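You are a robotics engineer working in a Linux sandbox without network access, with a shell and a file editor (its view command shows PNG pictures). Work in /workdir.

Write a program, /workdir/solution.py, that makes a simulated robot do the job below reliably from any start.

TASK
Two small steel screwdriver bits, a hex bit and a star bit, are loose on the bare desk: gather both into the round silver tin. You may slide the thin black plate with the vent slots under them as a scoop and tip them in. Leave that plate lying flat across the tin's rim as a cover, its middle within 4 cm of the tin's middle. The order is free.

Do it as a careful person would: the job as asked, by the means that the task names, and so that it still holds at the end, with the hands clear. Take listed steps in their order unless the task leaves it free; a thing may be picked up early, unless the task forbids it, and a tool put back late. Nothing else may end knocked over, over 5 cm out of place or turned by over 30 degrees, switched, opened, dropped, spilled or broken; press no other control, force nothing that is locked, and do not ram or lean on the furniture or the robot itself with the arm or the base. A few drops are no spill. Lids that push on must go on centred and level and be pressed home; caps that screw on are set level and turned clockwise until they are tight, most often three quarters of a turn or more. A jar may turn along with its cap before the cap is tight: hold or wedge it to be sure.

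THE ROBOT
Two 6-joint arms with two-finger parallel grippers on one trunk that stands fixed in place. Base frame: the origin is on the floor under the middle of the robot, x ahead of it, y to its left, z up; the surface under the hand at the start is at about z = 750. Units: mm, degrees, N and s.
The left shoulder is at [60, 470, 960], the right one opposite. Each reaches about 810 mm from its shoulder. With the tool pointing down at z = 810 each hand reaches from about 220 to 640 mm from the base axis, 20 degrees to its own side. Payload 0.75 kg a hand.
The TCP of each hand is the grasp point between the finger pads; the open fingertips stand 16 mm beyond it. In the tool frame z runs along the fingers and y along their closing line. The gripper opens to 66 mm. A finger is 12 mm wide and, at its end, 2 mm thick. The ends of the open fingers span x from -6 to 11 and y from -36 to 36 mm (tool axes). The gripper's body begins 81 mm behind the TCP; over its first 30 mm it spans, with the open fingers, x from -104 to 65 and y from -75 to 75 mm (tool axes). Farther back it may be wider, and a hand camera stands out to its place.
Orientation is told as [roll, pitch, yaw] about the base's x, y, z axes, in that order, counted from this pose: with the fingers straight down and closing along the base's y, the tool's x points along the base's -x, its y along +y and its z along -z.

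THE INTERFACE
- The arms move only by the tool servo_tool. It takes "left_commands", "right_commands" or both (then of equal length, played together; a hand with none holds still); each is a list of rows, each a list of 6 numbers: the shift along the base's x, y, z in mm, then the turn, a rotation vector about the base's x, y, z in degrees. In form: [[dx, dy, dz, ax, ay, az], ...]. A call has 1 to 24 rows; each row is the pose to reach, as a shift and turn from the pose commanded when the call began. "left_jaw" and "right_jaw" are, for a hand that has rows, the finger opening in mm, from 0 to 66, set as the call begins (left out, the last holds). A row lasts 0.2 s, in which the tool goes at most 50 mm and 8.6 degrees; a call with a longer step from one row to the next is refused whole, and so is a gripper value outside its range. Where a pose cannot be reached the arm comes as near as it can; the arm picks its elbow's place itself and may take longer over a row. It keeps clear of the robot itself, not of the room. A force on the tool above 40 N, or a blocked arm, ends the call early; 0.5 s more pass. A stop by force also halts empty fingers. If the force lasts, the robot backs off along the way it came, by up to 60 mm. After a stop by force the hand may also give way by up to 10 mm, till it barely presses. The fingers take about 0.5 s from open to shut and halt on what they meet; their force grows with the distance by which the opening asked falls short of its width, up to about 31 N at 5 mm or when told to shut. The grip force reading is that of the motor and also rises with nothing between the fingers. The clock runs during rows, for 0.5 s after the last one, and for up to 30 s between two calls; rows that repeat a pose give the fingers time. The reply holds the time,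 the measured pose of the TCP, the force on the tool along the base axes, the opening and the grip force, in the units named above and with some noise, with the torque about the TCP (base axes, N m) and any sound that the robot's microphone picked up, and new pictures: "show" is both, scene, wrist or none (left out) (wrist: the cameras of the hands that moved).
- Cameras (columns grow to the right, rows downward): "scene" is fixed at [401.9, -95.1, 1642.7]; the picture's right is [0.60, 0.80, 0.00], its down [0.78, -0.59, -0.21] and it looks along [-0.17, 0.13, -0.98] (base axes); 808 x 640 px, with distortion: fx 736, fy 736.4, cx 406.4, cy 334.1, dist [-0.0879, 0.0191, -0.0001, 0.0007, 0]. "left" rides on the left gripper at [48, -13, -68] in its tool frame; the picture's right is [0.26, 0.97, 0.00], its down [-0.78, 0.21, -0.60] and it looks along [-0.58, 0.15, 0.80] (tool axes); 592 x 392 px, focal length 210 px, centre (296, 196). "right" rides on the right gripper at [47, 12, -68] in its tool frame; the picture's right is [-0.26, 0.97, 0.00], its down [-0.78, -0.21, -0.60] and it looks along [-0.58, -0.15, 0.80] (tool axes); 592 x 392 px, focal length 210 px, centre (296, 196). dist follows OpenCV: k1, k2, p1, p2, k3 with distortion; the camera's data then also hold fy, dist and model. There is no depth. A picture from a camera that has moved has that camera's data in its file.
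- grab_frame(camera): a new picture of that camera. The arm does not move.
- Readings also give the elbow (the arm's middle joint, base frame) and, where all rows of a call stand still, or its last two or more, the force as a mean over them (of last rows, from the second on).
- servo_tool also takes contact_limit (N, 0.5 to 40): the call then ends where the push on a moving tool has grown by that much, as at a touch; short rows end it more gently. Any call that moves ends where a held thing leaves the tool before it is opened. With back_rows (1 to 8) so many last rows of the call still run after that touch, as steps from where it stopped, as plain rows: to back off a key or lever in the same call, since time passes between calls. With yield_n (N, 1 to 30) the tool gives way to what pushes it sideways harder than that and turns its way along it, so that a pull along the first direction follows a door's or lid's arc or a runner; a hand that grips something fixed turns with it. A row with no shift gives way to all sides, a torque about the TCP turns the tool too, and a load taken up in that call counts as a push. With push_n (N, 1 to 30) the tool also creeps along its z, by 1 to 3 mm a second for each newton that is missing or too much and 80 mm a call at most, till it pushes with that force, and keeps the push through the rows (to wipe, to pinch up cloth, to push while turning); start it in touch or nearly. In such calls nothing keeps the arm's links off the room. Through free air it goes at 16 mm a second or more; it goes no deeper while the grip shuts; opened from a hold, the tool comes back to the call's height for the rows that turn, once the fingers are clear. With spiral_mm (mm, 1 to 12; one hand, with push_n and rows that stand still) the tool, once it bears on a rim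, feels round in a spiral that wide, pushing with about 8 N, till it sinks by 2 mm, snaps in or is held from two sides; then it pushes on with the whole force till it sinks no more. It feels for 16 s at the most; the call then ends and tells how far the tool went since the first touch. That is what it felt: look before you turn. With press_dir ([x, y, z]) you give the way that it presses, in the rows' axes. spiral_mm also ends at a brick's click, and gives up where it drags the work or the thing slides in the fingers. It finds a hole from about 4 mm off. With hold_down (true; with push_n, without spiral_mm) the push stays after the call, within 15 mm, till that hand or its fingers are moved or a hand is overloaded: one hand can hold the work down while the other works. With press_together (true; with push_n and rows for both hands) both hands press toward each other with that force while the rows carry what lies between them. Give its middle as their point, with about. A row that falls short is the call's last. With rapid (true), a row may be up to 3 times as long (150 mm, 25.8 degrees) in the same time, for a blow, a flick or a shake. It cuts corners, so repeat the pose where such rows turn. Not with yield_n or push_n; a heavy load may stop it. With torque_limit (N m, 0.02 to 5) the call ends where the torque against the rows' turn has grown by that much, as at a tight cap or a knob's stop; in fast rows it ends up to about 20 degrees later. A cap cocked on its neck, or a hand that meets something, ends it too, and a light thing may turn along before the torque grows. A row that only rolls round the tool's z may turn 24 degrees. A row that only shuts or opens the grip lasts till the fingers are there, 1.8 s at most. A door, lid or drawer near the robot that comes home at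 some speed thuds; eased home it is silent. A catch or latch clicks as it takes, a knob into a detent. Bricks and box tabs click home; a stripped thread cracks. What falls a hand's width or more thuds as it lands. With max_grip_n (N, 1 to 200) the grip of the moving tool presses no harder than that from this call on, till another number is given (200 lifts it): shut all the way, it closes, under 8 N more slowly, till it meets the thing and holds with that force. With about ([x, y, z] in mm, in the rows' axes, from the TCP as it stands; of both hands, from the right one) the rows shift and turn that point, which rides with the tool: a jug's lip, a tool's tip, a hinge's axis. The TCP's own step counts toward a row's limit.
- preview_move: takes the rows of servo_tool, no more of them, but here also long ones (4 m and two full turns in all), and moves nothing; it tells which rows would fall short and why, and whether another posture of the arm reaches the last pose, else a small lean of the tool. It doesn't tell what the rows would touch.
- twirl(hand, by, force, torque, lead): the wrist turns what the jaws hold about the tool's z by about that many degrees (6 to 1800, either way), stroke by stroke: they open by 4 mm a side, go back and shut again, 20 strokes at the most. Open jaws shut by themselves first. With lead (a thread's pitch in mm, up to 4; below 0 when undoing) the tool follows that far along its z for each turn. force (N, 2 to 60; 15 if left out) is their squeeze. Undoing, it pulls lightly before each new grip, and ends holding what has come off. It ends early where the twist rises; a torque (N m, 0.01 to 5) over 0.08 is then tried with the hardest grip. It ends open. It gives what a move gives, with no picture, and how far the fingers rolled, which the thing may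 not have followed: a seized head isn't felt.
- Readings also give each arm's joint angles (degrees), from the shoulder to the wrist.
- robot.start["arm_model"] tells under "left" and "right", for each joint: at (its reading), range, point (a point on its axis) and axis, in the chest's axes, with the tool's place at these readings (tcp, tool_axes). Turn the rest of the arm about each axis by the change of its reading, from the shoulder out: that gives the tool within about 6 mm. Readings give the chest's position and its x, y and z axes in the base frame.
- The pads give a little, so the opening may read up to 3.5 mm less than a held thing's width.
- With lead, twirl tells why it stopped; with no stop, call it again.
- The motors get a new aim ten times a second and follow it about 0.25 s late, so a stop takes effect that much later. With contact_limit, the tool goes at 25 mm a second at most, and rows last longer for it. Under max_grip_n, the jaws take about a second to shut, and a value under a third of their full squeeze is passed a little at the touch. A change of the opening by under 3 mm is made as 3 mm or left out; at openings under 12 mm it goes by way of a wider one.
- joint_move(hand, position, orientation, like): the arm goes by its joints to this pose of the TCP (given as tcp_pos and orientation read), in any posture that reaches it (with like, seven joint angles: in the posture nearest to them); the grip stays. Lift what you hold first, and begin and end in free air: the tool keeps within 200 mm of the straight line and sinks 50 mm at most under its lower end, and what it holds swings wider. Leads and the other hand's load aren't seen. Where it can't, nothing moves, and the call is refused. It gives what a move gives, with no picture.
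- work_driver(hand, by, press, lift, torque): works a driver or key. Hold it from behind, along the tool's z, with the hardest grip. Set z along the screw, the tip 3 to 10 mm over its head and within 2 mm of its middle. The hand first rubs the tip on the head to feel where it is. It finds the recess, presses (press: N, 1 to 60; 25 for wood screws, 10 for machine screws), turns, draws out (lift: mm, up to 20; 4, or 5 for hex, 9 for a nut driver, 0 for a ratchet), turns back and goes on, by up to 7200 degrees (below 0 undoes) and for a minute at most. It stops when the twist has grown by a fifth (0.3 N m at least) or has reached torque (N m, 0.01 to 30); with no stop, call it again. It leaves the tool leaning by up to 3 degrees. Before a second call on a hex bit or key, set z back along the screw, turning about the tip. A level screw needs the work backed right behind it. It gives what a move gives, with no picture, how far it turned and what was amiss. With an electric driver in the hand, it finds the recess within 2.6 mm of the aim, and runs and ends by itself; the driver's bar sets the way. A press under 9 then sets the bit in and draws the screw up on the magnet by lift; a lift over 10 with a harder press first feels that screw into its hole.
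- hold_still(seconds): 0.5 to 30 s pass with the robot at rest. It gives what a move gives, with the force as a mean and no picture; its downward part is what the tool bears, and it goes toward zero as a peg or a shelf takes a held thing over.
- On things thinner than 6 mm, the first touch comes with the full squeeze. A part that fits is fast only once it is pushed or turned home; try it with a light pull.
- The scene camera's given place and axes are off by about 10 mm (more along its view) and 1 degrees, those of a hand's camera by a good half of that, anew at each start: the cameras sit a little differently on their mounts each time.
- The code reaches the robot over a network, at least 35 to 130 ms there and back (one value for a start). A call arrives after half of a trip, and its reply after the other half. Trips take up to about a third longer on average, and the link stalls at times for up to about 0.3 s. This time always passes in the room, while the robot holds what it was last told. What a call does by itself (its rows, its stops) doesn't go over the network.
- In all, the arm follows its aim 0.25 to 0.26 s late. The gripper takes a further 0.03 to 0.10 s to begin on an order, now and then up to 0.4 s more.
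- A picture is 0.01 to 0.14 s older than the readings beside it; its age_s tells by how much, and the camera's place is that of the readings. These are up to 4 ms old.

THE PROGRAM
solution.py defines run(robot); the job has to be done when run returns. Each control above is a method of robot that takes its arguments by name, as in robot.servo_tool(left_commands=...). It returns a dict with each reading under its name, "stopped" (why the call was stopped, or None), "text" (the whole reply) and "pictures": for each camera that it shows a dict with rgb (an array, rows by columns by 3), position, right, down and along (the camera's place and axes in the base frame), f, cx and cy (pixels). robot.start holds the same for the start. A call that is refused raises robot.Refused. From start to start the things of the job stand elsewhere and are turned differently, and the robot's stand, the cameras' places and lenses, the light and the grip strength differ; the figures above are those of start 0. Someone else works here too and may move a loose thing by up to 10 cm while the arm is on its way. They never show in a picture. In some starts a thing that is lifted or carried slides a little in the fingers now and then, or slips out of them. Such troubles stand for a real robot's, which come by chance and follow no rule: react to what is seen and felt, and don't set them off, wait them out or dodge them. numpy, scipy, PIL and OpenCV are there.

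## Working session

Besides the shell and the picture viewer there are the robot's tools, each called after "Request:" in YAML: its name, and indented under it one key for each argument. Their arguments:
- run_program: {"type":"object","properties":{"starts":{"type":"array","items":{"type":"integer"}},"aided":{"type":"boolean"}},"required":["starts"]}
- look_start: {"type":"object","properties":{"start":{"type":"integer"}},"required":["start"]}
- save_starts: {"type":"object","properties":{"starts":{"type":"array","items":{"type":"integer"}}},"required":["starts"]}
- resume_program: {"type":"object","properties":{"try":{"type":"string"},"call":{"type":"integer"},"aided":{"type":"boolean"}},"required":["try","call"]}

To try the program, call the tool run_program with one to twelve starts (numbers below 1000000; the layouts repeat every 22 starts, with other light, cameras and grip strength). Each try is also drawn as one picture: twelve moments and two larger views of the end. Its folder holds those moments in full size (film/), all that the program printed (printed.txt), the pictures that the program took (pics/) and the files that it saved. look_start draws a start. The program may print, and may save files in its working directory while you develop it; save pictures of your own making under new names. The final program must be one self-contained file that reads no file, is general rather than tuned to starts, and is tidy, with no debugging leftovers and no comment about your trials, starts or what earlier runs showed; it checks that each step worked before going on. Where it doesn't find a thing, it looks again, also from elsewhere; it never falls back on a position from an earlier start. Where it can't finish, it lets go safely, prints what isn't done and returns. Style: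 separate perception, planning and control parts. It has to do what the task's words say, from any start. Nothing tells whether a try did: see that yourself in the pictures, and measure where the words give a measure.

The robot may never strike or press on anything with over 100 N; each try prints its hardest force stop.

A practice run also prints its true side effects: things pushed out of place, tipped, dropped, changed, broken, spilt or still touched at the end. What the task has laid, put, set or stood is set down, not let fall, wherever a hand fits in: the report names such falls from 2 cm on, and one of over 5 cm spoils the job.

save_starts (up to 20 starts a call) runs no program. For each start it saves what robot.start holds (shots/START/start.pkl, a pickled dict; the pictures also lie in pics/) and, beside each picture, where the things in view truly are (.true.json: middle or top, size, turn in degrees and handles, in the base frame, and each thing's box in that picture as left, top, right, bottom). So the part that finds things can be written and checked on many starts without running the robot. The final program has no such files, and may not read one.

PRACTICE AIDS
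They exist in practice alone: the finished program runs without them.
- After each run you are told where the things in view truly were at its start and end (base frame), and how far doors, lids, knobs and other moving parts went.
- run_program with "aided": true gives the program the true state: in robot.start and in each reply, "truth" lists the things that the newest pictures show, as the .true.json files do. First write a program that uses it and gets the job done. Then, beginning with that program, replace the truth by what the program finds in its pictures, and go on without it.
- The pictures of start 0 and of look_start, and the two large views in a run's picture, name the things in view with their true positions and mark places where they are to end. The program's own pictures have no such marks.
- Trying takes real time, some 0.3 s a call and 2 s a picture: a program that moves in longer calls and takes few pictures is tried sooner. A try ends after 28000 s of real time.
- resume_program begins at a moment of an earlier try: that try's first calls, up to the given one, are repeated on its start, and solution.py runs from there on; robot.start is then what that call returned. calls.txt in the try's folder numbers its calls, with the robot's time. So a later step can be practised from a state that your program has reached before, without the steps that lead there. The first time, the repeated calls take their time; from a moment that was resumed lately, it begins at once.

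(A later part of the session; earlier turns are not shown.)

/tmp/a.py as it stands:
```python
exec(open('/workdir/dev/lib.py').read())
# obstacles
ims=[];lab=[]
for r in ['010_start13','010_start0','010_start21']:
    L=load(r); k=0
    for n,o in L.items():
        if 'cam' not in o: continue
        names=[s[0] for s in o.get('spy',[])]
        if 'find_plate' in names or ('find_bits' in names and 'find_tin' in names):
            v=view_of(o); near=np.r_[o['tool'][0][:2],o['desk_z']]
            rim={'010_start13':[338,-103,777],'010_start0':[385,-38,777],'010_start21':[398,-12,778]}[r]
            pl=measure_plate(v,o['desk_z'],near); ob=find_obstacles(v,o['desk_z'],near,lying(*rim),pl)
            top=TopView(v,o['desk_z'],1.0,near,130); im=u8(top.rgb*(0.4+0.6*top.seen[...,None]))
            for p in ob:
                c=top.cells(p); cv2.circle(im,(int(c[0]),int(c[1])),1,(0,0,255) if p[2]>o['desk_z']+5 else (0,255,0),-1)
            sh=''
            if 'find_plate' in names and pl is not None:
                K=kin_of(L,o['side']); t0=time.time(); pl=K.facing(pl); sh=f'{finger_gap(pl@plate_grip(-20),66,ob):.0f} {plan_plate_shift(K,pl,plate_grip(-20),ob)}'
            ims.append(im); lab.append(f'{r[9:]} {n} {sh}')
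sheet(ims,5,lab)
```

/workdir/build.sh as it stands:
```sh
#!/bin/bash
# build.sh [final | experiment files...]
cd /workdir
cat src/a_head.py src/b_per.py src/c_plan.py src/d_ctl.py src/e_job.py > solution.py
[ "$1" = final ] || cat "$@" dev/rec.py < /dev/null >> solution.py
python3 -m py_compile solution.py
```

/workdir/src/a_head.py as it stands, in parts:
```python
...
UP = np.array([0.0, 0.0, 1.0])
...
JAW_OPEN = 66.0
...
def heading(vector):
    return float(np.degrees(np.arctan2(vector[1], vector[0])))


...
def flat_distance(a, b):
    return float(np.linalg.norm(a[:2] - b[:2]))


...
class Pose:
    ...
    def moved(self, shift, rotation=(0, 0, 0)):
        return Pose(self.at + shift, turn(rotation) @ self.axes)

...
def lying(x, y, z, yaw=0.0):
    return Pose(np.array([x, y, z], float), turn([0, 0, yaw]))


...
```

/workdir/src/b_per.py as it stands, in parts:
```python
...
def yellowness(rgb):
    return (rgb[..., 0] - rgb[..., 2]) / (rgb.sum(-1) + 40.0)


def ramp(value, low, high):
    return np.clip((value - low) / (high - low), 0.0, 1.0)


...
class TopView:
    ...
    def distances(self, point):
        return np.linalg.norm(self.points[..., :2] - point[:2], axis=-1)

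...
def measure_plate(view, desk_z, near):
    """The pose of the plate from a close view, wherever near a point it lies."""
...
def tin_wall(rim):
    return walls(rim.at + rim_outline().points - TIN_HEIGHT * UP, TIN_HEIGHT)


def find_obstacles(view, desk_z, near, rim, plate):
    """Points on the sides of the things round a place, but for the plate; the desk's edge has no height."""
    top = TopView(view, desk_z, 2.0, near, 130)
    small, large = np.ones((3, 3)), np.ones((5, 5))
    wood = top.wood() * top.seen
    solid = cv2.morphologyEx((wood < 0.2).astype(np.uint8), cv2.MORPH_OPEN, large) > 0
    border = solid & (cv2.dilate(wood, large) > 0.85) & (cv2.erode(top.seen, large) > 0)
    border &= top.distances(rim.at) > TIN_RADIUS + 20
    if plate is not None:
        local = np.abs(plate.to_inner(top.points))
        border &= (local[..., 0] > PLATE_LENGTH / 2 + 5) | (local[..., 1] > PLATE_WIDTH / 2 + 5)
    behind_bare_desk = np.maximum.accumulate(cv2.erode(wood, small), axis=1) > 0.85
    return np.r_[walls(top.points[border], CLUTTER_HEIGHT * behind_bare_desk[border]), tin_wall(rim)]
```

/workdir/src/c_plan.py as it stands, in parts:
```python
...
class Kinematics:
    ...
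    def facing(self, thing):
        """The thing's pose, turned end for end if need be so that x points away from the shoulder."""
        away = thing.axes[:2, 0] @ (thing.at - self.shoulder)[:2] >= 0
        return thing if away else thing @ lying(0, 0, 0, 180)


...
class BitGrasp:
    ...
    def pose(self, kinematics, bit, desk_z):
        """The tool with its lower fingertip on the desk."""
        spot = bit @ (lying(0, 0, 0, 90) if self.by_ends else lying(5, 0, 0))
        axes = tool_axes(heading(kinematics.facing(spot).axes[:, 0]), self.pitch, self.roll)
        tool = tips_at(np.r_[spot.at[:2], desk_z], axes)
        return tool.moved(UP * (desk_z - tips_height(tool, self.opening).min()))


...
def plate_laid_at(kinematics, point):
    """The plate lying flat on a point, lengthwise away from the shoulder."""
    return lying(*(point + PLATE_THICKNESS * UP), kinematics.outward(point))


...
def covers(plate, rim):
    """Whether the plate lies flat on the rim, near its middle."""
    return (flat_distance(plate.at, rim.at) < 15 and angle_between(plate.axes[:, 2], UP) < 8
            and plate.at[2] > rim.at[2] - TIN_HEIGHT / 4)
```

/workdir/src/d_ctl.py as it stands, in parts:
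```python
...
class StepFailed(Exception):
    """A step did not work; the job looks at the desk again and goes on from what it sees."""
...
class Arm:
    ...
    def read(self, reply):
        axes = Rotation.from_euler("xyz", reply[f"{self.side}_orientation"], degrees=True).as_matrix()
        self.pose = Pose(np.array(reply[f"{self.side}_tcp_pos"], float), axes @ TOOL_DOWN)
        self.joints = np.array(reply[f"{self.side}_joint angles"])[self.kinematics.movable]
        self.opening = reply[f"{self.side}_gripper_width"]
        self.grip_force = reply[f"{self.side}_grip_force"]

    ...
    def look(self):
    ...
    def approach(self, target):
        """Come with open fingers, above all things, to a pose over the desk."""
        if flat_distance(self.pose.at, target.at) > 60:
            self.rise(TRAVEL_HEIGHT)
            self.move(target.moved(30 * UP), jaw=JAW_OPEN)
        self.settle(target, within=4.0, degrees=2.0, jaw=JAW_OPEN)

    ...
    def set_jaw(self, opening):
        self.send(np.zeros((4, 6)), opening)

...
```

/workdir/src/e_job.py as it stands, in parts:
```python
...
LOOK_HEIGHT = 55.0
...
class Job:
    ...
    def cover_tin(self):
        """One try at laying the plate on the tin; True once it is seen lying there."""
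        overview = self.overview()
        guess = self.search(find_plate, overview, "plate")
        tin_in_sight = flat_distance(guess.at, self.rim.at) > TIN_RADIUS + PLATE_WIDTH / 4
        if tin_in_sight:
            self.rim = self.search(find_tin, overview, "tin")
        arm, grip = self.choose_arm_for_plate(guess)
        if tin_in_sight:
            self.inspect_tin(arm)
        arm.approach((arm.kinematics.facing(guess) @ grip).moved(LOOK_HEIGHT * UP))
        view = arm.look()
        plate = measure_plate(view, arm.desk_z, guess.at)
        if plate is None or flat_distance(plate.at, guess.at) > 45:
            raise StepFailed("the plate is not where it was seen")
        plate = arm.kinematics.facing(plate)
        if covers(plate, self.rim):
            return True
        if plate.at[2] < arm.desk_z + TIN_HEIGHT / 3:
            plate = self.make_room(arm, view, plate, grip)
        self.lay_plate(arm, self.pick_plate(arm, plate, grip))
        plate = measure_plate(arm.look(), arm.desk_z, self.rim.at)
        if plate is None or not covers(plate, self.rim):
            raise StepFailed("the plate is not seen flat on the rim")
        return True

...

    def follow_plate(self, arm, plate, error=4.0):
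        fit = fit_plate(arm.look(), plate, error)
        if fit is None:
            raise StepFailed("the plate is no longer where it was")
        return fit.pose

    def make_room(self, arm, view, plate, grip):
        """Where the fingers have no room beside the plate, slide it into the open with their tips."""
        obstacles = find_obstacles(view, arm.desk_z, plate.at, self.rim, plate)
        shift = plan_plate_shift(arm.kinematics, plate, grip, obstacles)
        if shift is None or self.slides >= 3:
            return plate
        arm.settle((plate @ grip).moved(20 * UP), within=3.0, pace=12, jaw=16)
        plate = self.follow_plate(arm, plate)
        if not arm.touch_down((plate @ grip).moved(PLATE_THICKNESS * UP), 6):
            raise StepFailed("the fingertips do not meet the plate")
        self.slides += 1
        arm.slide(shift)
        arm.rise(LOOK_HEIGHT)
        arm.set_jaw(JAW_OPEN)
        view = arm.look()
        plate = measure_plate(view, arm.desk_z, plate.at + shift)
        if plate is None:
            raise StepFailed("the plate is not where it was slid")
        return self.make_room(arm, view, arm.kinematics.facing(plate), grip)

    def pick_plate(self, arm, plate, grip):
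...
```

View /tmp/m.png

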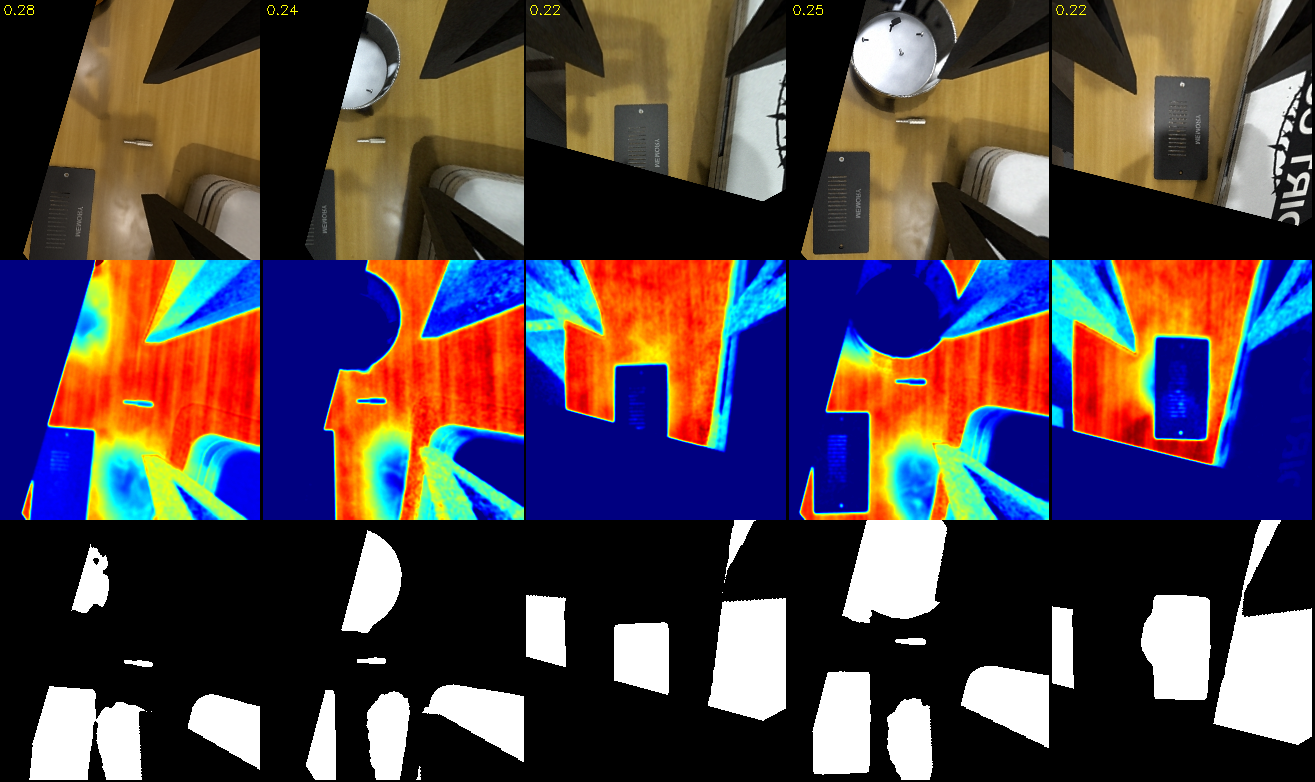

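```bash
cd /workdir && python3 - <<'E'
def sub(path, old, new):
    s=open(path).read(); assert s.count(old)==1,(path,old,s.count(old)); open(path,'w').write(s.replace(old,new))
p='src/b_per.py'; s=open(p).read()
a=s.index('    small, large = np.ones'); b=s.index('    border &= top.distances(rim.at)')
s=s[:a]+'''    patch = np.ones((5, 5))
    wood = top.wood() * top.seen > 0.85
    if not wood.any():
        return tin_wall(rim)
    yellow = yellowness(top.rgb) / np.median(yellowness(top.rgb)[wood])
    bare = wood & (yellow > 0.8)
    colour = top.rgb[..., 0] - top.rgb[..., 2]    # glare leaves this alone; shade leaves the yellowness alone
    border = cv2.morphologyEx((yellow < 0.7).astype(np.uint8), cv2.MORPH_OPEN, patch) > 0
    border &= (colour < 0.7 * cv2.dilate(colour * bare, patch)) & (cv2.dilate(bare * 1.0, patch) > 0)
    border &= cv2.erode(top.seen, patch) > 0
'''+s[b:]
s=s.replace('np.maximum.accumulate(cv2.erode(wood, small), axis=1) > 0.85','np.maximum.accumulate(cv2.erode(wood * 1.0, np.ones((3, 3))), axis=1) > 0')
open(p,'w').write(s)
sub('src/e_job.py','''        arm.approach((arm.kinematics.facing(guess) @ grip).moved(LOOK_HEIGHT * UP))
        view = arm.look()
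        plate = measure_plate(view, arm.desk_z, guess.at)
        if plate is None or flat_distance(plate.at, guess.at) > 45:
            raise StepFailed("the plate is not where it was seen")
        plate = arm.kinematics.facing(plate)
        if covers(plate, self.rim):
''','''        view, plate = self.inspect_plate(arm, guess, grip)
        if covers(plate, self.rim):
''')
sub('src/e_job.py','''        plate = measure_plate(arm.look(), arm.desk_z, self.rim.at)
        if plate is None or not covers(plate, self.rim):
            raise StepFailed("the plate is not seen flat on the rim")
''','''        _, plate = self.inspect_plate(arm, plate_laid_at(arm.kinematics, self.rim.at), grip)
        if not covers(plate, self.rim):
            raise StepFailed("the plate does not lie flat on the rim")
''')
sub('src/e_job.py','''    def follow_plate(self''','''    def inspect_plate(self, arm, plate, grip):
        """Look from right over the plate; gives the view and the plate's pose."""
        for _ in range(4):
            expected = lying(*plate.at, heading(arm.kinematics.facing(plate).axes[:, 0]))
            arm.approach((expected @ lying(-15, 0, LOOK_HEIGHT) @ grip))
            view = arm.look()
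            plate = measure_plate(view, arm.desk_z, expected.at)
            if plate is None:
                raise StepFailed("the plate is not where it was seen")
            if flat_distance(plate.at, expected.at) < 14:
                return view, arm.kinematics.facing(plate)
        raise StepFailed("the plate does not stay in place")

    def follow_plate(self''')
sub('src/e_job.py','''        arm.set_jaw(JAW_OPEN)
        view = arm.look()
        plate = measure_plate(view, arm.desk_z, plate.at + shift)
        if plate is None:
            raise StepFailed("the plate is not where it was slid")
        return self.make_room(arm, view, arm.kinematics.facing(plate), grip)
''','''        return self.make_room(arm, *self.inspect_plate(arm, plate.moved(shift), grip), grip)
''')
sub('src/e_job.py','arm.approach((expected @ lying(-15, 0, LOOK_HEIGHT) @ grip))','arm.approach(expected @ lying(-15, 0, LOOK_HEIGHT) @ grip)')
E
./build.sh; python3 /tmp/a.py
```

```text
(no output)
```

View /tmp/m.png

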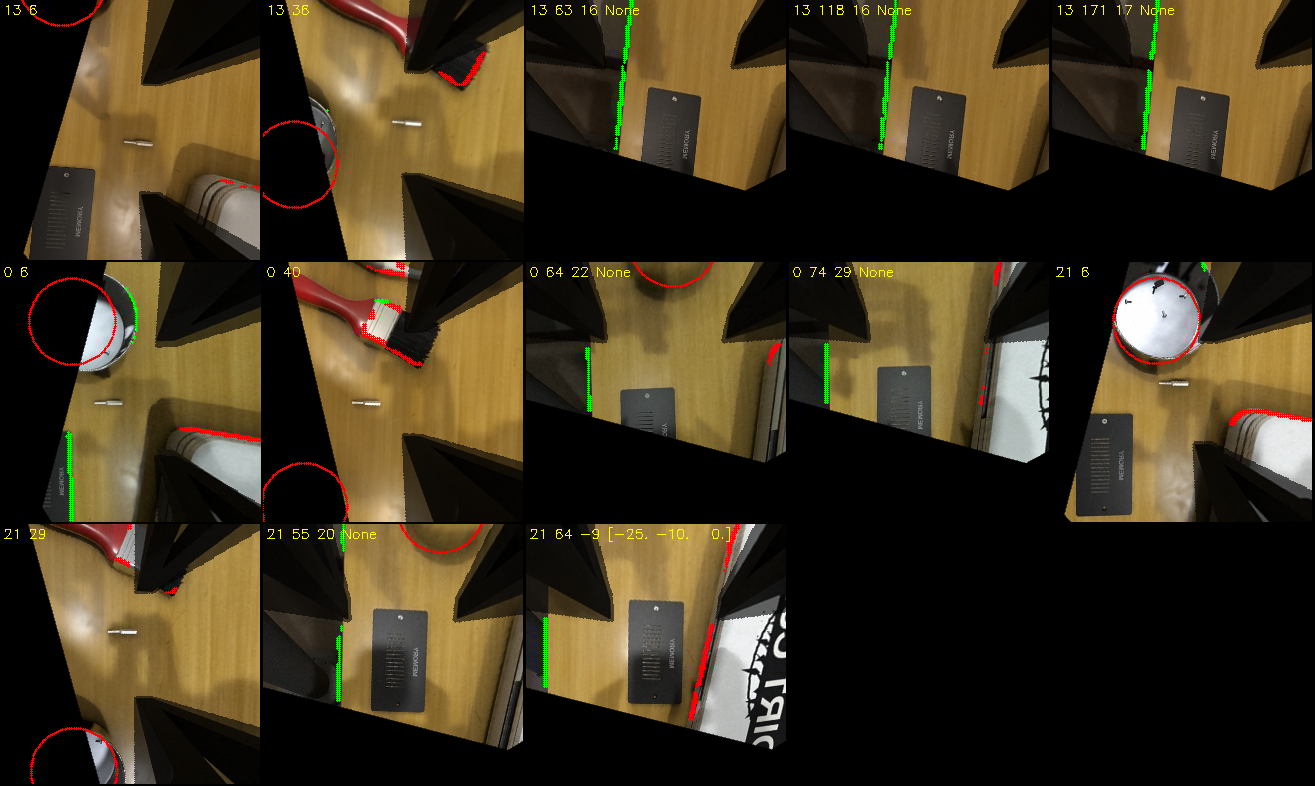

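```bash
cd /workdir && python3 - <<'E'
p='src/b_per.py'; s=open(p).read()
a=s.index('    yellow = yellowness(top.rgb) / np.median'); b=s.index('    border &= cv2.erode(top.seen, patch) > 0')
s=s[:a]+'''    # Shade leaves the desk's yellowness alone, and glare its excess of red over blue; a thing lowers both.
    yellow, excess = (cue / np.median(cue[wood]) for cue in (yellowness(top.rgb), top.rgb[..., 0] - top.rgb[..., 2]))
    thing = cv2.morphologyEx(((yellow < 0.75) & (excess < 0.75)).astype(np.uint8), cv2.MORPH_OPEN, patch) > 0
    border = thing & (cv2.dilate(yellow * wood, patch) > np.maximum(yellow + 0.17, 0.7))
'''+s[b:]
open(p,'w').write(s)
E
./build.sh; python3 /tmp/a.py
```

```text
(no output)
```

View /tmp/m.png

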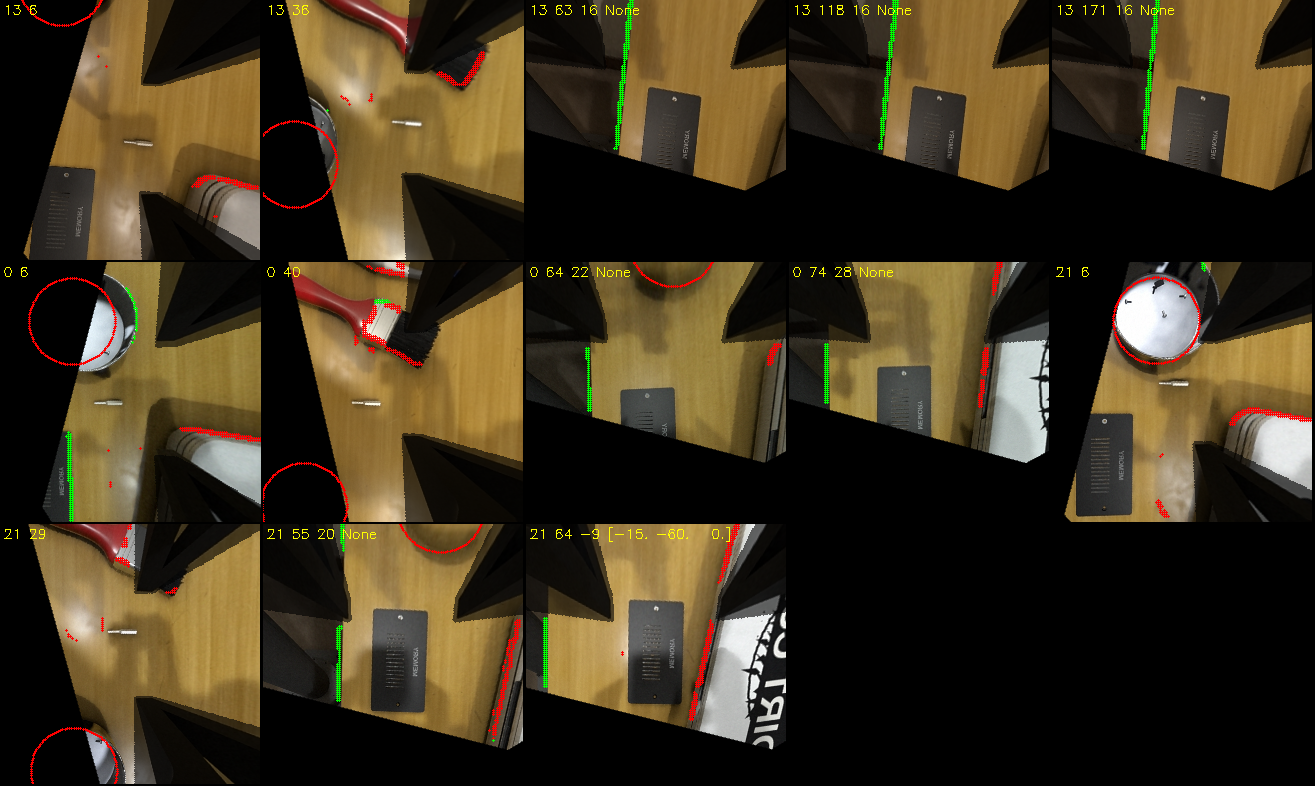

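```bash
cd /workdir && python3 - <<'E'
p='src/b_per.py'; s=open(p).read()
a=s.index("    # Shade leaves"); b=s.index('    border &= top.distances(rim.at)')
s=s[:a]+'''    yellow, light = (cue / np.median(cue[wood]) for cue in (yellowness(top.rgb), top.rgb.sum(-1)))
    least_step = 0.18 + 0.25 * ramp(light, 0.9, 1.2)      # glare also pales the desk, but softly
    border = cv2.morphologyEx((yellow < 0.72).astype(np.uint8), cv2.MORPH_OPEN, patch) > 0
    border &= (cv2.dilate(yellow * wood, patch) > yellow + least_step) & (cv2.erode(top.seen, patch) > 0)
    _, pieces, sizes, _ = cv2.connectedComponentsWithStats(border.astype(np.uint8))
    border &= sizes[pieces, cv2.CC_STAT_AREA] >= 14
'''+s[b:]
open(p,'w').write(s)
E
./build.sh; python3 /tmp/a.py
```

```text
(no output)
```

View /tmp/m.png

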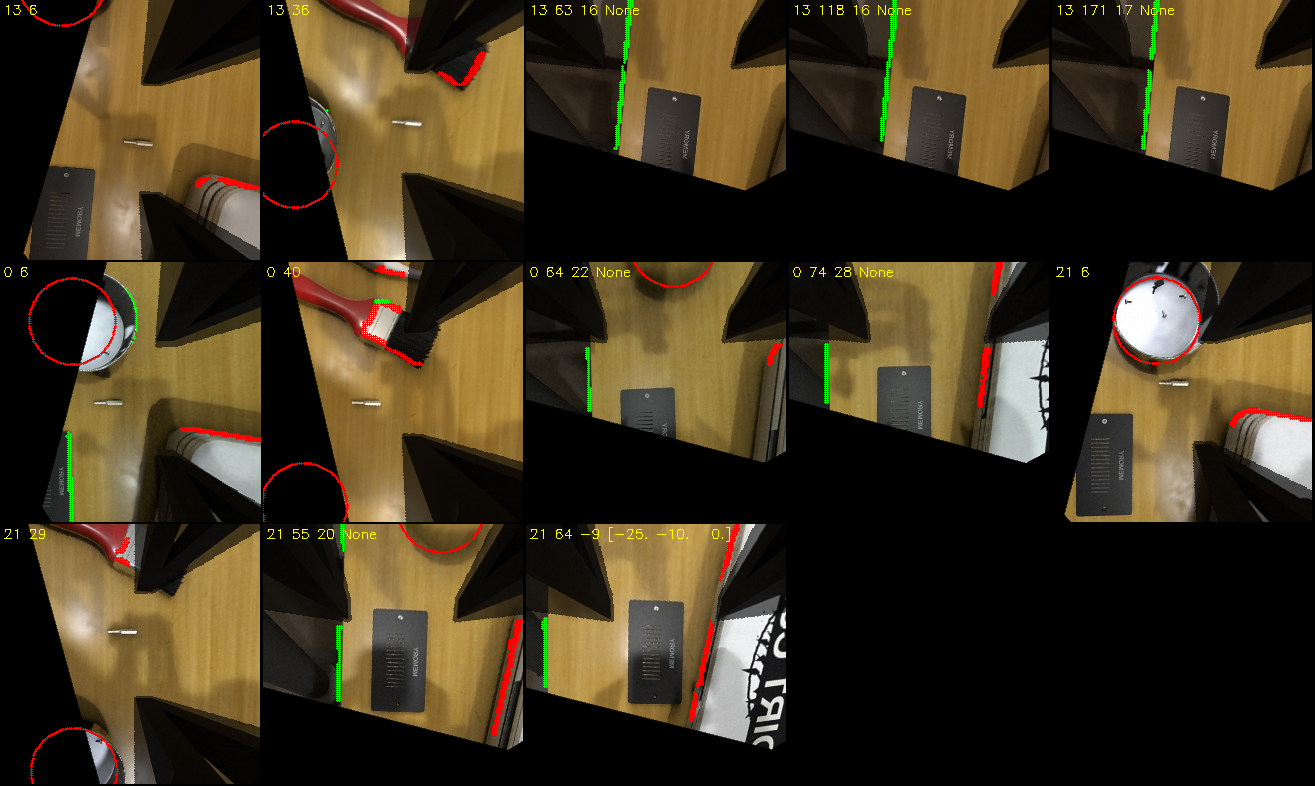

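Request:
run_program:
  starts: [21,0,13,9,11,2]

```text
start 21: the program ran to its end; ended at 343 s after 182 calls; force stops 0; side effects: none; picture: runs/011_start21/film.png
truly, at the start (base frame, mm): hex bit middle [446.0, -140.0, 752.0], turned -90.0 degrees; screw tin middle [400.0, -13.0, 764.0], turned -111.0 degrees; star bit middle [416.0, 50.0, 752.0], turned -90.0 degrees; memory cover middle [350.0, 130.0, 751.0], turned -90.0 degrees; stickered netbook lid middle [548.0, 218.0, 782.0], turned to -0.0 degrees (shut 0.0, open 115.0); stickered netbook top cover middle [543.0, 217.0, 765.0], turned -80.0 degrees; stickered netbook middle [555.0, 219.0, 762.0], turned -80.0 degrees; plain netbook right touchpad button middle [304.0, 393.0, 775.0], slid to -0.0 (shut 0.0, open 1.0); rubber pad middle [400.0, -43.0, 753.0], turned -26.0 degrees; plain netbook left touchpad button middle [285.0, 428.0, 775.0], slid to -0.0 (shut 0.0, open 1.0); plain netbook top cover middle [365.0, 449.0, 765.0], turned -61.0 degrees; plain netbook middle [370.0, 452.0, 761.0], turned -61.0 degrees; dusting brush middle [418.0, -231.0, 756.0], turned 23.0 degrees; plain netbook lid middle [498.0, 522.0, 843.0], turned to 134.3 degrees (shut 0.0, open 115.0); toothbrush middle [442.0, -283.0, 756.0], turned 21.0 degrees; tuning dial middle [728.0, 392.0, 869.0], turned to 60.0 degrees (shut 0.0, open 240.0)
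truly, at the end (base frame, mm): screw tin middle [400.0, -14.0, 764.0], turned -111.0 degrees; star bit middle [428.0, -3.0, 754.0], turned 23.0 degrees; memory cover middle [399.0, -16.0, 778.0], turned -55.0 degrees; plain netbook left touchpad button middle [285.0, 428.0, 775.0], slid to -0.0 (shut 0.0, open 1.0); plain netbook right touchpad button middle [304.0, 393.0, 775.0], slid to -0.0 (shut 0.0, open 1.0); plain netbook top cover middle [365.0, 449.0, 765.0], turned -61.0 degrees; plain netbook middle [370.0, 452.0, 761.0], turned -61.0 degrees; spare netbook keyboard middle [385.0, -530.0, 752.0], turned -86.0 degrees; plain netbook lid middle [498.0, 522.0, 843.0], turned to 134.3 degrees (shut 0.0, open 115.0); plain netbook power button middle [478.0, 389.0, 776.0], slid to -0.0 (shut 0.0, open 1.0); toothbrush middle [442.0, -283.0, 756.0], turned 21.0 degrees; stickered netbook left touchpad button middle [452.0, 221.0, 775.0], slid to -0.0 (shut 0.0, open 1.0); dusting brush middle [418.0, -231.0, 756.0], turned 23.0 degrees; stickered netbook right touchpad button middle [459.0, 181.0, 775.0], slid to -0.0 (shut 0.0, open 1.0); long flat screwdriver middle [484.0, -316.0, 763.0], turned 30.0 degrees; stickered netbook lid middle [548.0, 218.0, 782.0], turned to -0.0 degrees (shut 0.0, open 115.0)
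truly, parts that move: stickered netbook lid turns from 0 (shut) to 115 (open) degrees: -0 at the start, -0 to -0 on the way, -0 at the end; plain netbook right touchpad button slides from 0 (shut) to 1 (open) mm: -0 at the start, -0 to -0 on the way, -0 at the end; plain netbook left touchpad button slides from 0 (shut) to 1 (open) mm: -0 at the start, -0 to -0 on the way, -0 at the end; plain netbook lid turns from 0 (shut) to 115 (open) degrees: 134.3 at the start, 134.3 to 134.3 on the way, 134.3 at the end; tuning dial turns from 0 (shut) to 240 (open) degrees: 60 at the start, 60 to 60 on the way, 60 at the end; plain netbook power button slides from 0 (shut) to 1 (open) mm: -0 at the start, -0 to -0 on the way, -0 at the end; stickered netbook left touchpad button slides from 0 (shut) to 1 (open) mm: -0 at the start, -0 to -0 on the way, -0 at the end; stickered netbook right touchpad button slides from 0 (shut) to 1 (open) mm: -0 at the start, -0 to -0 on the way, -0 at the end
Trying again: the plate is not where it was seen.
Trying again: the plate is not where it was seen.
Trying again: the plate is not where it was seen.
Trying again: the plate is not where it was seen.
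Trying again: the plate is not where it was seen.
Trying again: the plate is not where it was seen.
Trying again: the plate is not where it was seen.
Trying again: the plate is not where it was seen.
Trying again: the plate is not where it was seen.
Trying again: the plate is not where it was seen.
Trying again: the plate is not where it was seen.
Trying again: the plate is not where it was seen.
Not done: the plate does not cover the tin.

start 0: the program ran to its end; ended at 253 s after 157 calls; force stops 0; side effects: none; picture: runs/011_start0/film.png
truly, at the start (base frame, mm): hex bit middle [446.0, -140.0, 752.0], turned -90.0 degrees; screw tin middle [394.0, -24.0, 764.0], turned 93.0 degrees; star bit middle [416.0, 50.0, 752.0], turned -90.0 degrees; memory cover middle [350.0, 130.0, 751.0], turned -90.0 degrees; stickered netbook right touchpad button middle [459.0, 181.0, 775.0], slid to -0.0 (shut 0.0, open 1.0); stickered netbook left touchpad button middle [452.0, 221.0, 775.0], slid to -0.0 (shut 0.0, open 1.0); stickered netbook lid middle [548.0, 218.0, 782.0], turned to -0.0 degrees (shut 0.0, open 115.0); stickered netbook top cover middle [543.0, 217.0, 765.0], turned -80.0 degrees; stickered netbook middle [555.0, 219.0, 762.0], turned -80.0 degrees; rubber pad middle [381.0, 4.0, 753.0], turned 178.0 degrees; plain netbook right touchpad button middle [304.0, 393.0, 775.0], slid to -0.0 (shut 0.0, open 1.0); plain netbook power button middle [478.0, 389.0, 776.0], slid to -0.0 (shut 0.0, open 1.0); dusting brush middle [418.0, -231.0, 756.0], turned 23.0 degrees; toothbrush middle [442.0, -283.0, 756.0], turned 21.0 degrees; plain netbook left touchpad button middle [285.0, 428.0, 775.0], slid to -0.0 (shut 0.0, open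 1.0); plain netbook top cover middle [365.0, 449.0, 765.0], turned -61.0 degrees
truly, at the end (base frame, mm): hex bit middle [388.0, -35.0, 754.0], turned -89.0 degrees; screw tin middle [394.0, -25.0, 764.0], turned 93.0 degrees; memory cover middle [399.0, -24.0, 778.0], turned -54.0 degrees; plain netbook left touchpad button middle [285.0, 428.0, 775.0], slid to -0.0 (shut 0.0, open 1.0); plain netbook right touchpad button middle [304.0, 393.0, 775.0], slid to -0.0 (shut 0.0, open 1.0); plain netbook top cover middle [365.0, 449.0, 765.0], turned -61.0 degrees; plain netbook middle [370.0, 452.0, 761.0], turned -61.0 degrees; spare netbook keyboard middle [385.0, -530.0, 752.0], turned -86.0 degrees; plain netbook power button middle [478.0, 389.0, 776.0], slid to -0.0 (shut 0.0, open 1.0); plain netbook lid middle [498.0, 522.0, 843.0], turned to 134.3 degrees (shut 0.0, open 115.0); toothbrush middle [442.0, -283.0, 756.0], turned 21.0 degrees; dusting brush middle [418.0, -231.0, 756.0], turned 23.0 degrees; long flat screwdriver middle [484.0, -316.0, 763.0], turned 30.0 degrees; stickered netbook lid middle [548.0, 218.0, 782.0], turned to -0.0 degrees (shut 0.0, open 115.0); stickered netbook top cover middle [543.0, 217.0, 765.0], turned -80.0 degrees; stickered netbook middle [555.0, 219.0, 762.0], turned -80.0 degrees
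truly, parts that move: stickered netbook right touchpad button slides from 0 (shut) to 1 (open) mm: -0 at the start, -0 to -0 on the way, -0 at the end; stickered netbook left touchpad button slides from 0 (shut) to 1 (open) mm: -0 at the start, -0 to -0 on the way, -0 at the end; stickered netbook lid turns from 0 (shut) to 115 (open) degrees: -0 at the start, -0 to -0 on the way, -0 at the end; plain netbook right touchpad button slides from 0 (shut) to 1 (open) mm: -0 at the start, -0 to -0 on the way, -0 at the end; plain netbook power button slides from 0 (shut) to 1 (open) mm: -0 at the start, -0 to -0 on the way, -0 at the end; plain netbook left touchpad button slides from 0 (shut) to 1 (open) mm: -0 at the start, -0 to -0 on the way, -0 at the end; plain netbook lid turns from 0 (shut) to 115 (open) degrees: 134.3 at the start, 134.3 to 134.3 on the way, 134.3 at the end; power supply switch turns from -12 (shut) to 12 (open) degrees: -12 at the start, -12 to -12 on the way, -12 at the end
Trying again: the plate is not where it was seen.
Trying again: the plate is not where it was seen.
Trying again: the plate is not where it was seen.
Trying again: the plate is not where it was seen.
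Trying again: the plate is not where it was seen.
Trying again: the plate is not where it was seen.

start 13: the program ran to its end; ended at 273 s after 167 calls; force stops 0; side effects: none; picture: runs/011_start13/film.png
truly, at the start (base frame, mm): hex bit middle [446.0, -140.0, 752.0], turned -90.0 degrees; screw tin middle [338.0, -111.0, 764.0], turned 6.0 degrees; star bit middle [416.0, 50.0, 752.0], turned -90.0 degrees; memory cover middle [350.0, 130.0, 751.0], turned -90.0 degrees; rubber pad middle [365.0, -97.0, 753.0], turned 91.0 degrees; dusting brush middle [418.0, -231.0, 756.0], turned 23.0 degrees; stickered netbook right touchpad button middle [459.0, 181.0, 775.0], slid to -0.0 (shut 0.0, open 1.0); toothbrush middle [442.0, -283.0, 756.0], turned 21.0 degrees; stickered netbook left touchpad button middle [452.0, 221.0, 775.0], slid to -0.0 (shut 0.0, open 1.0); long flat screwdriver middle [484.0, -316.0, 763.0], turned 30.0 degrees; stickered netbook lid middle [548.0, 218.0, 782.0], turned to -0.0 degrees (shut 0.0, open 115.0); stickered netbook top cover middle [543.0, 217.0, 765.0], turned -80.0 degrees; stickered netbook middle [555.0, 219.0, 762.0], turned -80.0 degrees; plain netbook right touchpad button middle [304.0, 393.0, 775.0], slid to -0.0 (shut 0.0, open 1.0)
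truly, at the end (base frame, mm): screw tin middle [338.0, -112.0, 764.0], turned 6.0 degrees; memory cover middle [333.0, -117.0, 778.0], turned -72.0 degrees; spare netbook keyboard middle [385.0, -530.0, 752.0], turned -86.0 degrees; toothbrush middle [442.0, -283.0, 756.0], turned 21.0 degrees; dusting brush middle [418.0, -231.0, 756.0], turned 23.0 degrees; rubber pad middle [365.0, -98.0, 753.0], turned 91.0 degrees; long flat screwdriver middle [484.0, -316.0, 763.0], turned 30.0 degrees; stickered netbook lid middle [548.0, 218.0, 782.0], turned to -0.0 degrees (shut 0.0, open 115.0); stickered netbook top cover middle [543.0, 217.0, 765.0], turned -80.0 degrees; stickered netbook middle [555.0, 219.0, 762.0], turned -80.0 degrees
truly, parts that move: stickered netbook right touchpad button slides from 0 (shut) to 1 (open) mm: -0 at the start, -0 to -0 on the way, -0 at the end; stickered netbook left touchpad button slides from 0 (shut) to 1 (open) mm: -0 at the start, -0 to -0 on the way, -0 at the end; stickered netbook lid turns from 0 (shut) to 115 (open) degrees: -0 at the start, -0 to -0 on the way, -0 at the end; plain netbook right touchpad button slides from 0 (shut) to 1 (open) mm: -0 at the start, -0 to -0 on the way, -0 at the end; plain netbook left touchpad button slides from 0 (shut) to 1 (open) mm: -0 at the start, -0 to -0 on the way, -0 at the end; plain netbook lid turns from 0 (shut) to 115 (open) degrees: 134.3 at the start, 134.3 to 134.3 on the way, 134.3 at the end; power supply switch turns from -12 (shut) to 12 (open) degrees: -12 at the start, -12 to -12 on the way, -12 at the end; voltage dial turns from 0 (shut) to 240 (open) degrees: 0 at the start, 0 to 0 on the way, 0 at the end
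Trying again: the plate is not where it was seen.
Trying again: the plate is not where it was seen.
Trying again: the plate is not where it was seen.
Trying again: the plate is not where it was seen.
Trying again: the plate is not where it was seen.
Trying again: the plate is not where it was seen.
Trying again: the plate is not where it was seen.
Trying again: the plate is not where it was seen.
Trying again: the plate is not where it was seen.
Trying again: the plate is not where it was seen.
Trying again: the plate is not where it was seen.
Trying again: the plate is not where it was seen.
Not done: the plate does not cover the tin.

start 9: the program ran to its end; ended at 613 s after 409 calls; force stops 0; side effects: none; picture: runs/011_start9/film.png
truly, at the start (base frame, mm): hex bit middle [446.0, -90.0, 752.0], turned -90.0 degrees; screw tin middle [333.0, 81.0, 764.0], turned -91.0 degrees; star bit middle [416.0, 100.0, 752.0], turned -90.0 degrees; memory cover middle [350.0, 180.0, 751.0], turned -90.0 degrees; stickered netbook right touchpad button middle [459.0, 232.0, 775.0], slid to -0.0 (shut 0.0, open 1.0); stickered netbook left touchpad button middle [452.0, 271.0, 775.0], slid to -0.0 (shut 0.0, open 1.0); dusting brush middle [418.0, -181.0, 756.0], turned 23.0 degrees; stickered netbook lid middle [548.0, 268.0, 782.0], turned to -0.0 degrees (shut 0.0, open 115.0); stickered netbook top cover middle [543.0, 267.0, 765.0], turned -80.0 degrees; rubber pad middle [344.0, 53.0, 753.0], turned -6.0 degrees; stickered netbook middle [555.0, 269.0, 762.0], turned -80.0 degrees; toothbrush middle [442.0, -233.0, 756.0], turned 21.0 degrees; plain netbook right touchpad button middle [304.0, 443.0, 775.0], slid to -0.0 (shut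 0.0, open 1.0); long flat screwdriver middle [484.0, -266.0, 763.0], turned 30.0 degrees; plain netbook left touchpad button middle [285.0, 478.0, 775.0], slid to -0.0 (shut 0.0, open 1.0); plain netbook top cover middle [365.0, 499.0, 765.0], turned -61.0 degrees
truly, at the end (base frame, mm): screw tin middle [333.0, 81.0, 764.0], turned -91.0 degrees; star bit middle [324.0, 89.0, 754.0], turned 103.0 degrees; memory cover middle [332.0, 76.0, 778.0], turned -54.0 degrees; plain netbook right touchpad button middle [304.0, 443.0, 775.0], slid to -0.0 (shut 0.0, open 1.0); plain netbook top cover middle [365.0, 499.0, 765.0], turned -61.0 degrees; plain netbook middle [370.0, 502.0, 761.0], turned -61.0 degrees; spare netbook keyboard middle [385.0, -480.0, 752.0], turned -86.0 degrees; plain netbook power button middle [478.0, 440.0, 776.0], slid to -0.0 (shut 0.0, open 1.0); stickered netbook left touchpad button middle [452.0, 271.0, 775.0], slid to -0.0 (shut 0.0, open 1.0); plain netbook lid middle [498.0, 572.0, 843.0], turned to 134.3 degrees (shut 0.0, open 115.0); toothbrush middle [442.0, -233.0, 756.0], turned 21.0 degrees; stickered netbook right touchpad button middle [459.0, 232.0, 775.0], slid to -0.0 (shut 0.0, open 1.0); dusting brush middle [418.0, -181.0, 756.0], turned 23.0 degrees; stickered netbook lid middle [548.0, 268.0, 782.0], turned to -0.0 degrees (shut 0.0, open 115.0); stickered netbook top cover middle [543.0, 267.0, 765.0], turned -80.0 degrees; stickered netbook middle [555.0, 269.0, 762.0], turned -80.0 degrees
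truly, parts that move: stickered netbook right touchpad button slides from 0 (shut) to 1 (open) mm: -0 at the start, -0 to -0 on the way, -0 at the end; stickered netbook left touchpad button slides from 0 (shut) to 1 (open) mm: -0 at the start, -0 to -0 on the way, -0 at the end; stickered netbook lid turns from 0 (shut) to 115 (open) degrees: -0 at the start, -0 to -0 on the way, -0 at the end; plain netbook right touchpad button slides from 0 (shut) to 1 (open) mm: -0 at the start, -0 to -0 on the way, -0 at the end; plain netbook left touchpad button slides from 0 (shut) to 1 (open) mm: -0 at the start, -0 to -0 on the way, -0 at the end; plain netbook lid turns from 0 (shut) to 115 (open) degrees: 134.3 at the start, 134.3 to 134.3 on the way, 134.3 at the end; plain netbook power button slides from 0 (shut) to 1 (open) mm: -0 at the start, -0 to -0 on the way, -0 at the end
Trying again: the tin is not where it was seen.
Trying again: the tin is not where it was seen.
Trying again: the tin is not where it was seen.
Trying again: the tin is not where it was seen.
Trying again: the tin is not where it was seen.
Trying again: the tin is not where it was seen.
Trying again: the left arm was stopped: stopped in row 6 (left hand): the held thing left the tool; the commanded pose is now the measured one.
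Trying again: the plate is not where it was seen.
Trying again: the plate is not where it was seen.
Trying again: the plate is not where it was seen.
Trying again: the plate is not where it was seen.
Trying again: the plate is not where it was seen.
Trying again: the plate is not where it was seen.
Trying again: the plate is not where it was seen.
Trying again: the plate is not where it was seen.
Trying again: the plate is not where it was seen.
Trying again: the plate is not where it was seen.
Trying again: the plate is not where it was seen.
Not done: the plate does not cover the tin.

start 11: the program ran to its end; ended at 318 s after 188 calls; force stops 0; side effects: none; picture: runs/011_start11/film.png
truly, at the start (base frame, mm): hex bit middle [446.0, -140.0, 752.0], turned -90.0 degrees; screw tin middle [407.0, -19.0, 764.0], turned 92.0 degrees; star bit middle [416.0, 50.0, 752.0], turned -90.0 degrees; memory cover middle [350.0, 130.0, 751.0], turned -90.0 degrees; stickered netbook left touchpad button middle [452.0, 221.0, 775.0], slid to -0.0 (shut 0.0, open 1.0); stickered netbook lid middle [548.0, 218.0, 782.0], turned to -0.0 degrees (shut 0.0, open 115.0); stickered netbook top cover middle [543.0, 217.0, 765.0], turned -80.0 degrees; stickered netbook middle [555.0, 219.0, 762.0], turned -80.0 degrees; plain netbook right touchpad button middle [304.0, 393.0, 775.0], slid to -0.0 (shut 0.0, open 1.0); rubber pad middle [395.0, 9.0, 753.0], turned 177.0 degrees; plain netbook left touchpad button middle [285.0, 428.0, 775.0], slid to -0.0 (shut 0.0, open 1.0); plain netbook top cover middle [365.0, 449.0, 765.0], turned -61.0 degrees; plain netbook middle [370.0, 452.0, 761.0], turned -61.0 degrees; dusting brush middle [418.0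, -231.0, 756.0], turned 23.0 degrees; toothbrush middle [442.0, -283.0, 756.0], turned 21.0 degrees; plain netbook lid middle [498.0, 522.0, 843.0], turned to 134.3 degrees (shut 0.0, open 115.0)
truly, at the end (base frame, mm): screw tin middle [407.0, -19.0, 764.0], turned 92.0 degrees; memory cover middle [410.0, -18.0, 778.0], turned -53.0 degrees; plain netbook left touchpad button middle [285.0, 428.0, 775.0], slid to -0.0 (shut 0.0, open 1.0); plain netbook right touchpad button middle [304.0, 393.0, 775.0], slid to -0.0 (shut 0.0, open 1.0); plain netbook top cover middle [365.0, 449.0, 765.0], turned -61.0 degrees; plain netbook middle [370.0, 452.0, 761.0], turned -61.0 degrees; spare netbook keyboard middle [385.0, -530.0, 752.0], turned -86.0 degrees; plain netbook power button middle [478.0, 390.0, 776.0], slid to -0.0 (shut 0.0, open 1.0); plain netbook lid middle [498.0, 522.0, 843.0], turned to 134.3 degrees (shut 0.0, open 115.0); toothbrush middle [442.0, -283.0, 756.0], turned 21.0 degrees; dusting brush middle [418.0, -231.0, 756.0], turned 23.0 degrees; long flat screwdriver middle [484.0, -316.0, 763.0], turned 30.0 degrees; stickered netbook lid middle [548.0, 218.0, 782.0], turned to -0.0 degrees (shut 0.0, open 115.0); stickered netbook top cover middle [543.0, 217.0, 765.0], turned -80.0 degrees; stickered netbook middle [555.0, 219.0, 762.0], turned -80.0 degrees
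truly, parts that move: stickered netbook left touchpad button slides from 0 (shut) to 1 (open) mm: -0 at the start, -0 to -0 on the way, -0 at the end; stickered netbook lid turns from 0 (shut) to 115 (open) degrees: -0 at the start, -0 to -0 on the way, -0 at the end; plain netbook right touchpad button slides from 0 (shut) to 1 (open) mm: -0 at the start, -0 to -0 on the way, -0 at the end; plain netbook left touchpad button slides from 0 (shut) to 1 (open) mm: -0 at the start, -0 to -0 on the way, -0 at the end; plain netbook lid turns from 0 (shut) to 115 (open) degrees: 134.3 at the start, 134.3 to 134.3 on the way, 134.3 at the end; plain netbook power button slides from 0 (shut) to 1 (open) mm: -0 at the start, -0 to -0 on the way, -0 at the end; stickered netbook right touchpad button slides from 0 (shut) to 1 (open) mm: -0 at the start, -0 to -0 on the way, -0 at the end; power supply switch turns from -12 (shut) to 12 (open) degrees: -12 at the start, -12 to -12 on the way, -12 at the end
Trying again: the plate is no longer where it was.
Trying again: the plate is not where it was seen.
Trying again: the plate is not where it was seen.
Trying again: the plate is not where it was seen.
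Trying again: the plate is not where it was seen.
Trying again: the plate is not where it was seen.
Trying again: the plate is not where it was seen.
Trying again: the plate is not where it was seen.
Trying again: the plate is not where it was seen.
Trying again: the plate is not where it was seen.
Trying again: the plate is not where it was seen.
Trying again: the plate is not where it was seen.
Not done: the plate does not cover the tin.

start 2: the program ran to its end; ended at 547 s after 301 calls; force stops 0; side effects: none; picture: runs/011_start2/film.png
truly, at the start (base frame, mm): hex bit middle [496.0, -90.0, 752.0], turned -90.0 degrees; screw tin middle [395.0, -37.0, 764.0], turned -34.0 degrees; star bit middle [466.0, 100.0, 752.0], turned -90.0 degrees; memory cover middle [400.0, 180.0, 751.0], turned -90.0 degrees; stickered netbook right touchpad button middle [509.0, 231.0, 775.0], slid to -0.0 (shut 0.0, open 1.0); stickered netbook left touchpad button middle [502.0, 271.0, 775.0], slid to -0.0 (shut 0.0, open 1.0); stickered netbook lid middle [598.0, 268.0, 782.0], turned to -0.0 degrees (shut 0.0, open 115.0); stickered netbook top cover middle [593.0, 267.0, 765.0], turned -80.0 degrees; rubber pad middle [425.0, -43.0, 753.0], turned 51.0 degrees; plain netbook right touchpad button middle [354.0, 443.0, 775.0], slid to -0.0 (shut 0.0, open 1.0); dusting brush middle [468.0, -181.0, 756.0], turned 23.0 degrees; stickered netbook middle [605.0, 269.0, 762.0], turned -80.0 degrees; toothbrush middle [492.0, -233.0, 756.0], turned 21.0 degrees; plain netbook left touchpad button middle [335.0, 478.0, 775.0], slid to -0.0 (shut 0.0, open 1.0); plain netbook top cover middle [415.0, 499.0, 765.0], turned -61.0 degrees; plain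 netbook middle [420.0, 502.0, 761.0], turned -61.0 degrees
truly, at the end (base frame, mm): screw tin middle [395.0, -38.0, 764.0], turned -34.0 degrees; star bit middle [384.0, -44.0, 754.0], turned -148.0 degrees; memory cover middle [394.0, -39.0, 778.0], turned -58.0 degrees; plain netbook right touchpad button middle [354.0, 443.0, 775.0], slid to -0.0 (shut 0.0, open 1.0); plain netbook left touchpad button middle [335.0, 478.0, 775.0], slid to -0.0 (shut 0.0, open 1.0); plain netbook top cover middle [415.0, 499.0, 765.0], turned -61.0 degrees; plain netbook middle [420.0, 502.0, 761.0], turned -61.0 degrees; spare netbook keyboard middle [435.0, -480.0, 752.0], turned -86.0 degrees; stickered netbook left touchpad button middle [502.0, 271.0, 775.0], slid to -0.0 (shut 0.0, open 1.0); plain netbook power button middle [528.0, 439.0, 776.0], slid to -0.0 (shut 0.0, open 1.0); toothbrush middle [492.0, -233.0, 756.0], turned 21.0 degrees; stickered netbook right touchpad button middle [509.0, 231.0, 775.0], slid to -0.0 (shut 0.0, open 1.0); plain netbook lid middle [548.0, 572.0, 843.0], turned to 134.3 degrees (shut 0.0, open 115.0); dusting brush middle [468.0, -181.0, 756.0], turned 23.0 degrees
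truly, parts that move: stickered netbook right touchpad button slides from 0 (shut) to 1 (open) mm: -0 at the start, -0 to -0 on the way, -0 at the end; stickered netbook left touchpad button slides from 0 (shut) to 1 (open) mm: -0 at the start, -0 to -0 on the way, -0 at the end; stickered netbook lid turns from 0 (shut) to 115 (open) degrees: -0 at the start, -0 to -0 on the way, -0 at the end; plain netbook right touchpad button slides from 0 (shut) to 1 (open) mm: -0 at the start, -0 to -0 on the way, -0 at the end; plain netbook left touchpad button slides from 0 (shut) to 1 (open) mm: -0 at the start, -0 to -0 on the way, -0 at the end; plain netbook lid turns from 0 (shut) to 115 (open) degrees: 134.3 at the start, 134.3 to 134.3 on the way, 134.3 at the end; plain netbook power button slides from 0 (shut) to 1 (open) mm: -0 at the start, -0 to -0 on the way, -0 at the end; power supply switch turns from -12 (shut) to 12 (open) degrees: -12 at the start, -12 to -12 on the way, -12 at the end
Trying again: the bit is no longer where it was.
Trying again: the bit is no longer where it was.
Trying again: the bit is no longer where it was.
Trying again: the bit is no longer where it was.
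Trying again: the bit is no longer where it was.
Trying again: the bit is no longer where it was.
Trying again: the bit is no longer where it was.
Trying again: the bit is no longer where it was.
Trying again: the bit is no longer where it was.
Trying again: the bit is no longer where it was.
Not done: not both bits are in the tin.
Trying again: the left arm was stopped: stopped in row 4 (left hand): the held thing left the tool; the commanded pose is now the measured one.
Trying again: the plate is not where it was seen.
Trying again: the plate is not where it was seen.
Trying again: the plate is not where it was seen.
Trying again: the plate is not where it was seen.
Trying again: the plate is not where it was seen.
Trying again: the plate is not where it was seen.
Trying again: the plate is not where it was seen.
Trying again: the plate is not where it was seen.
Trying again: the plate is not where it was seen.
Trying again: the plate is not where it was seen.
Trying again: the plate is not where it was seen.
Not done: the plate does not cover the tin.
```

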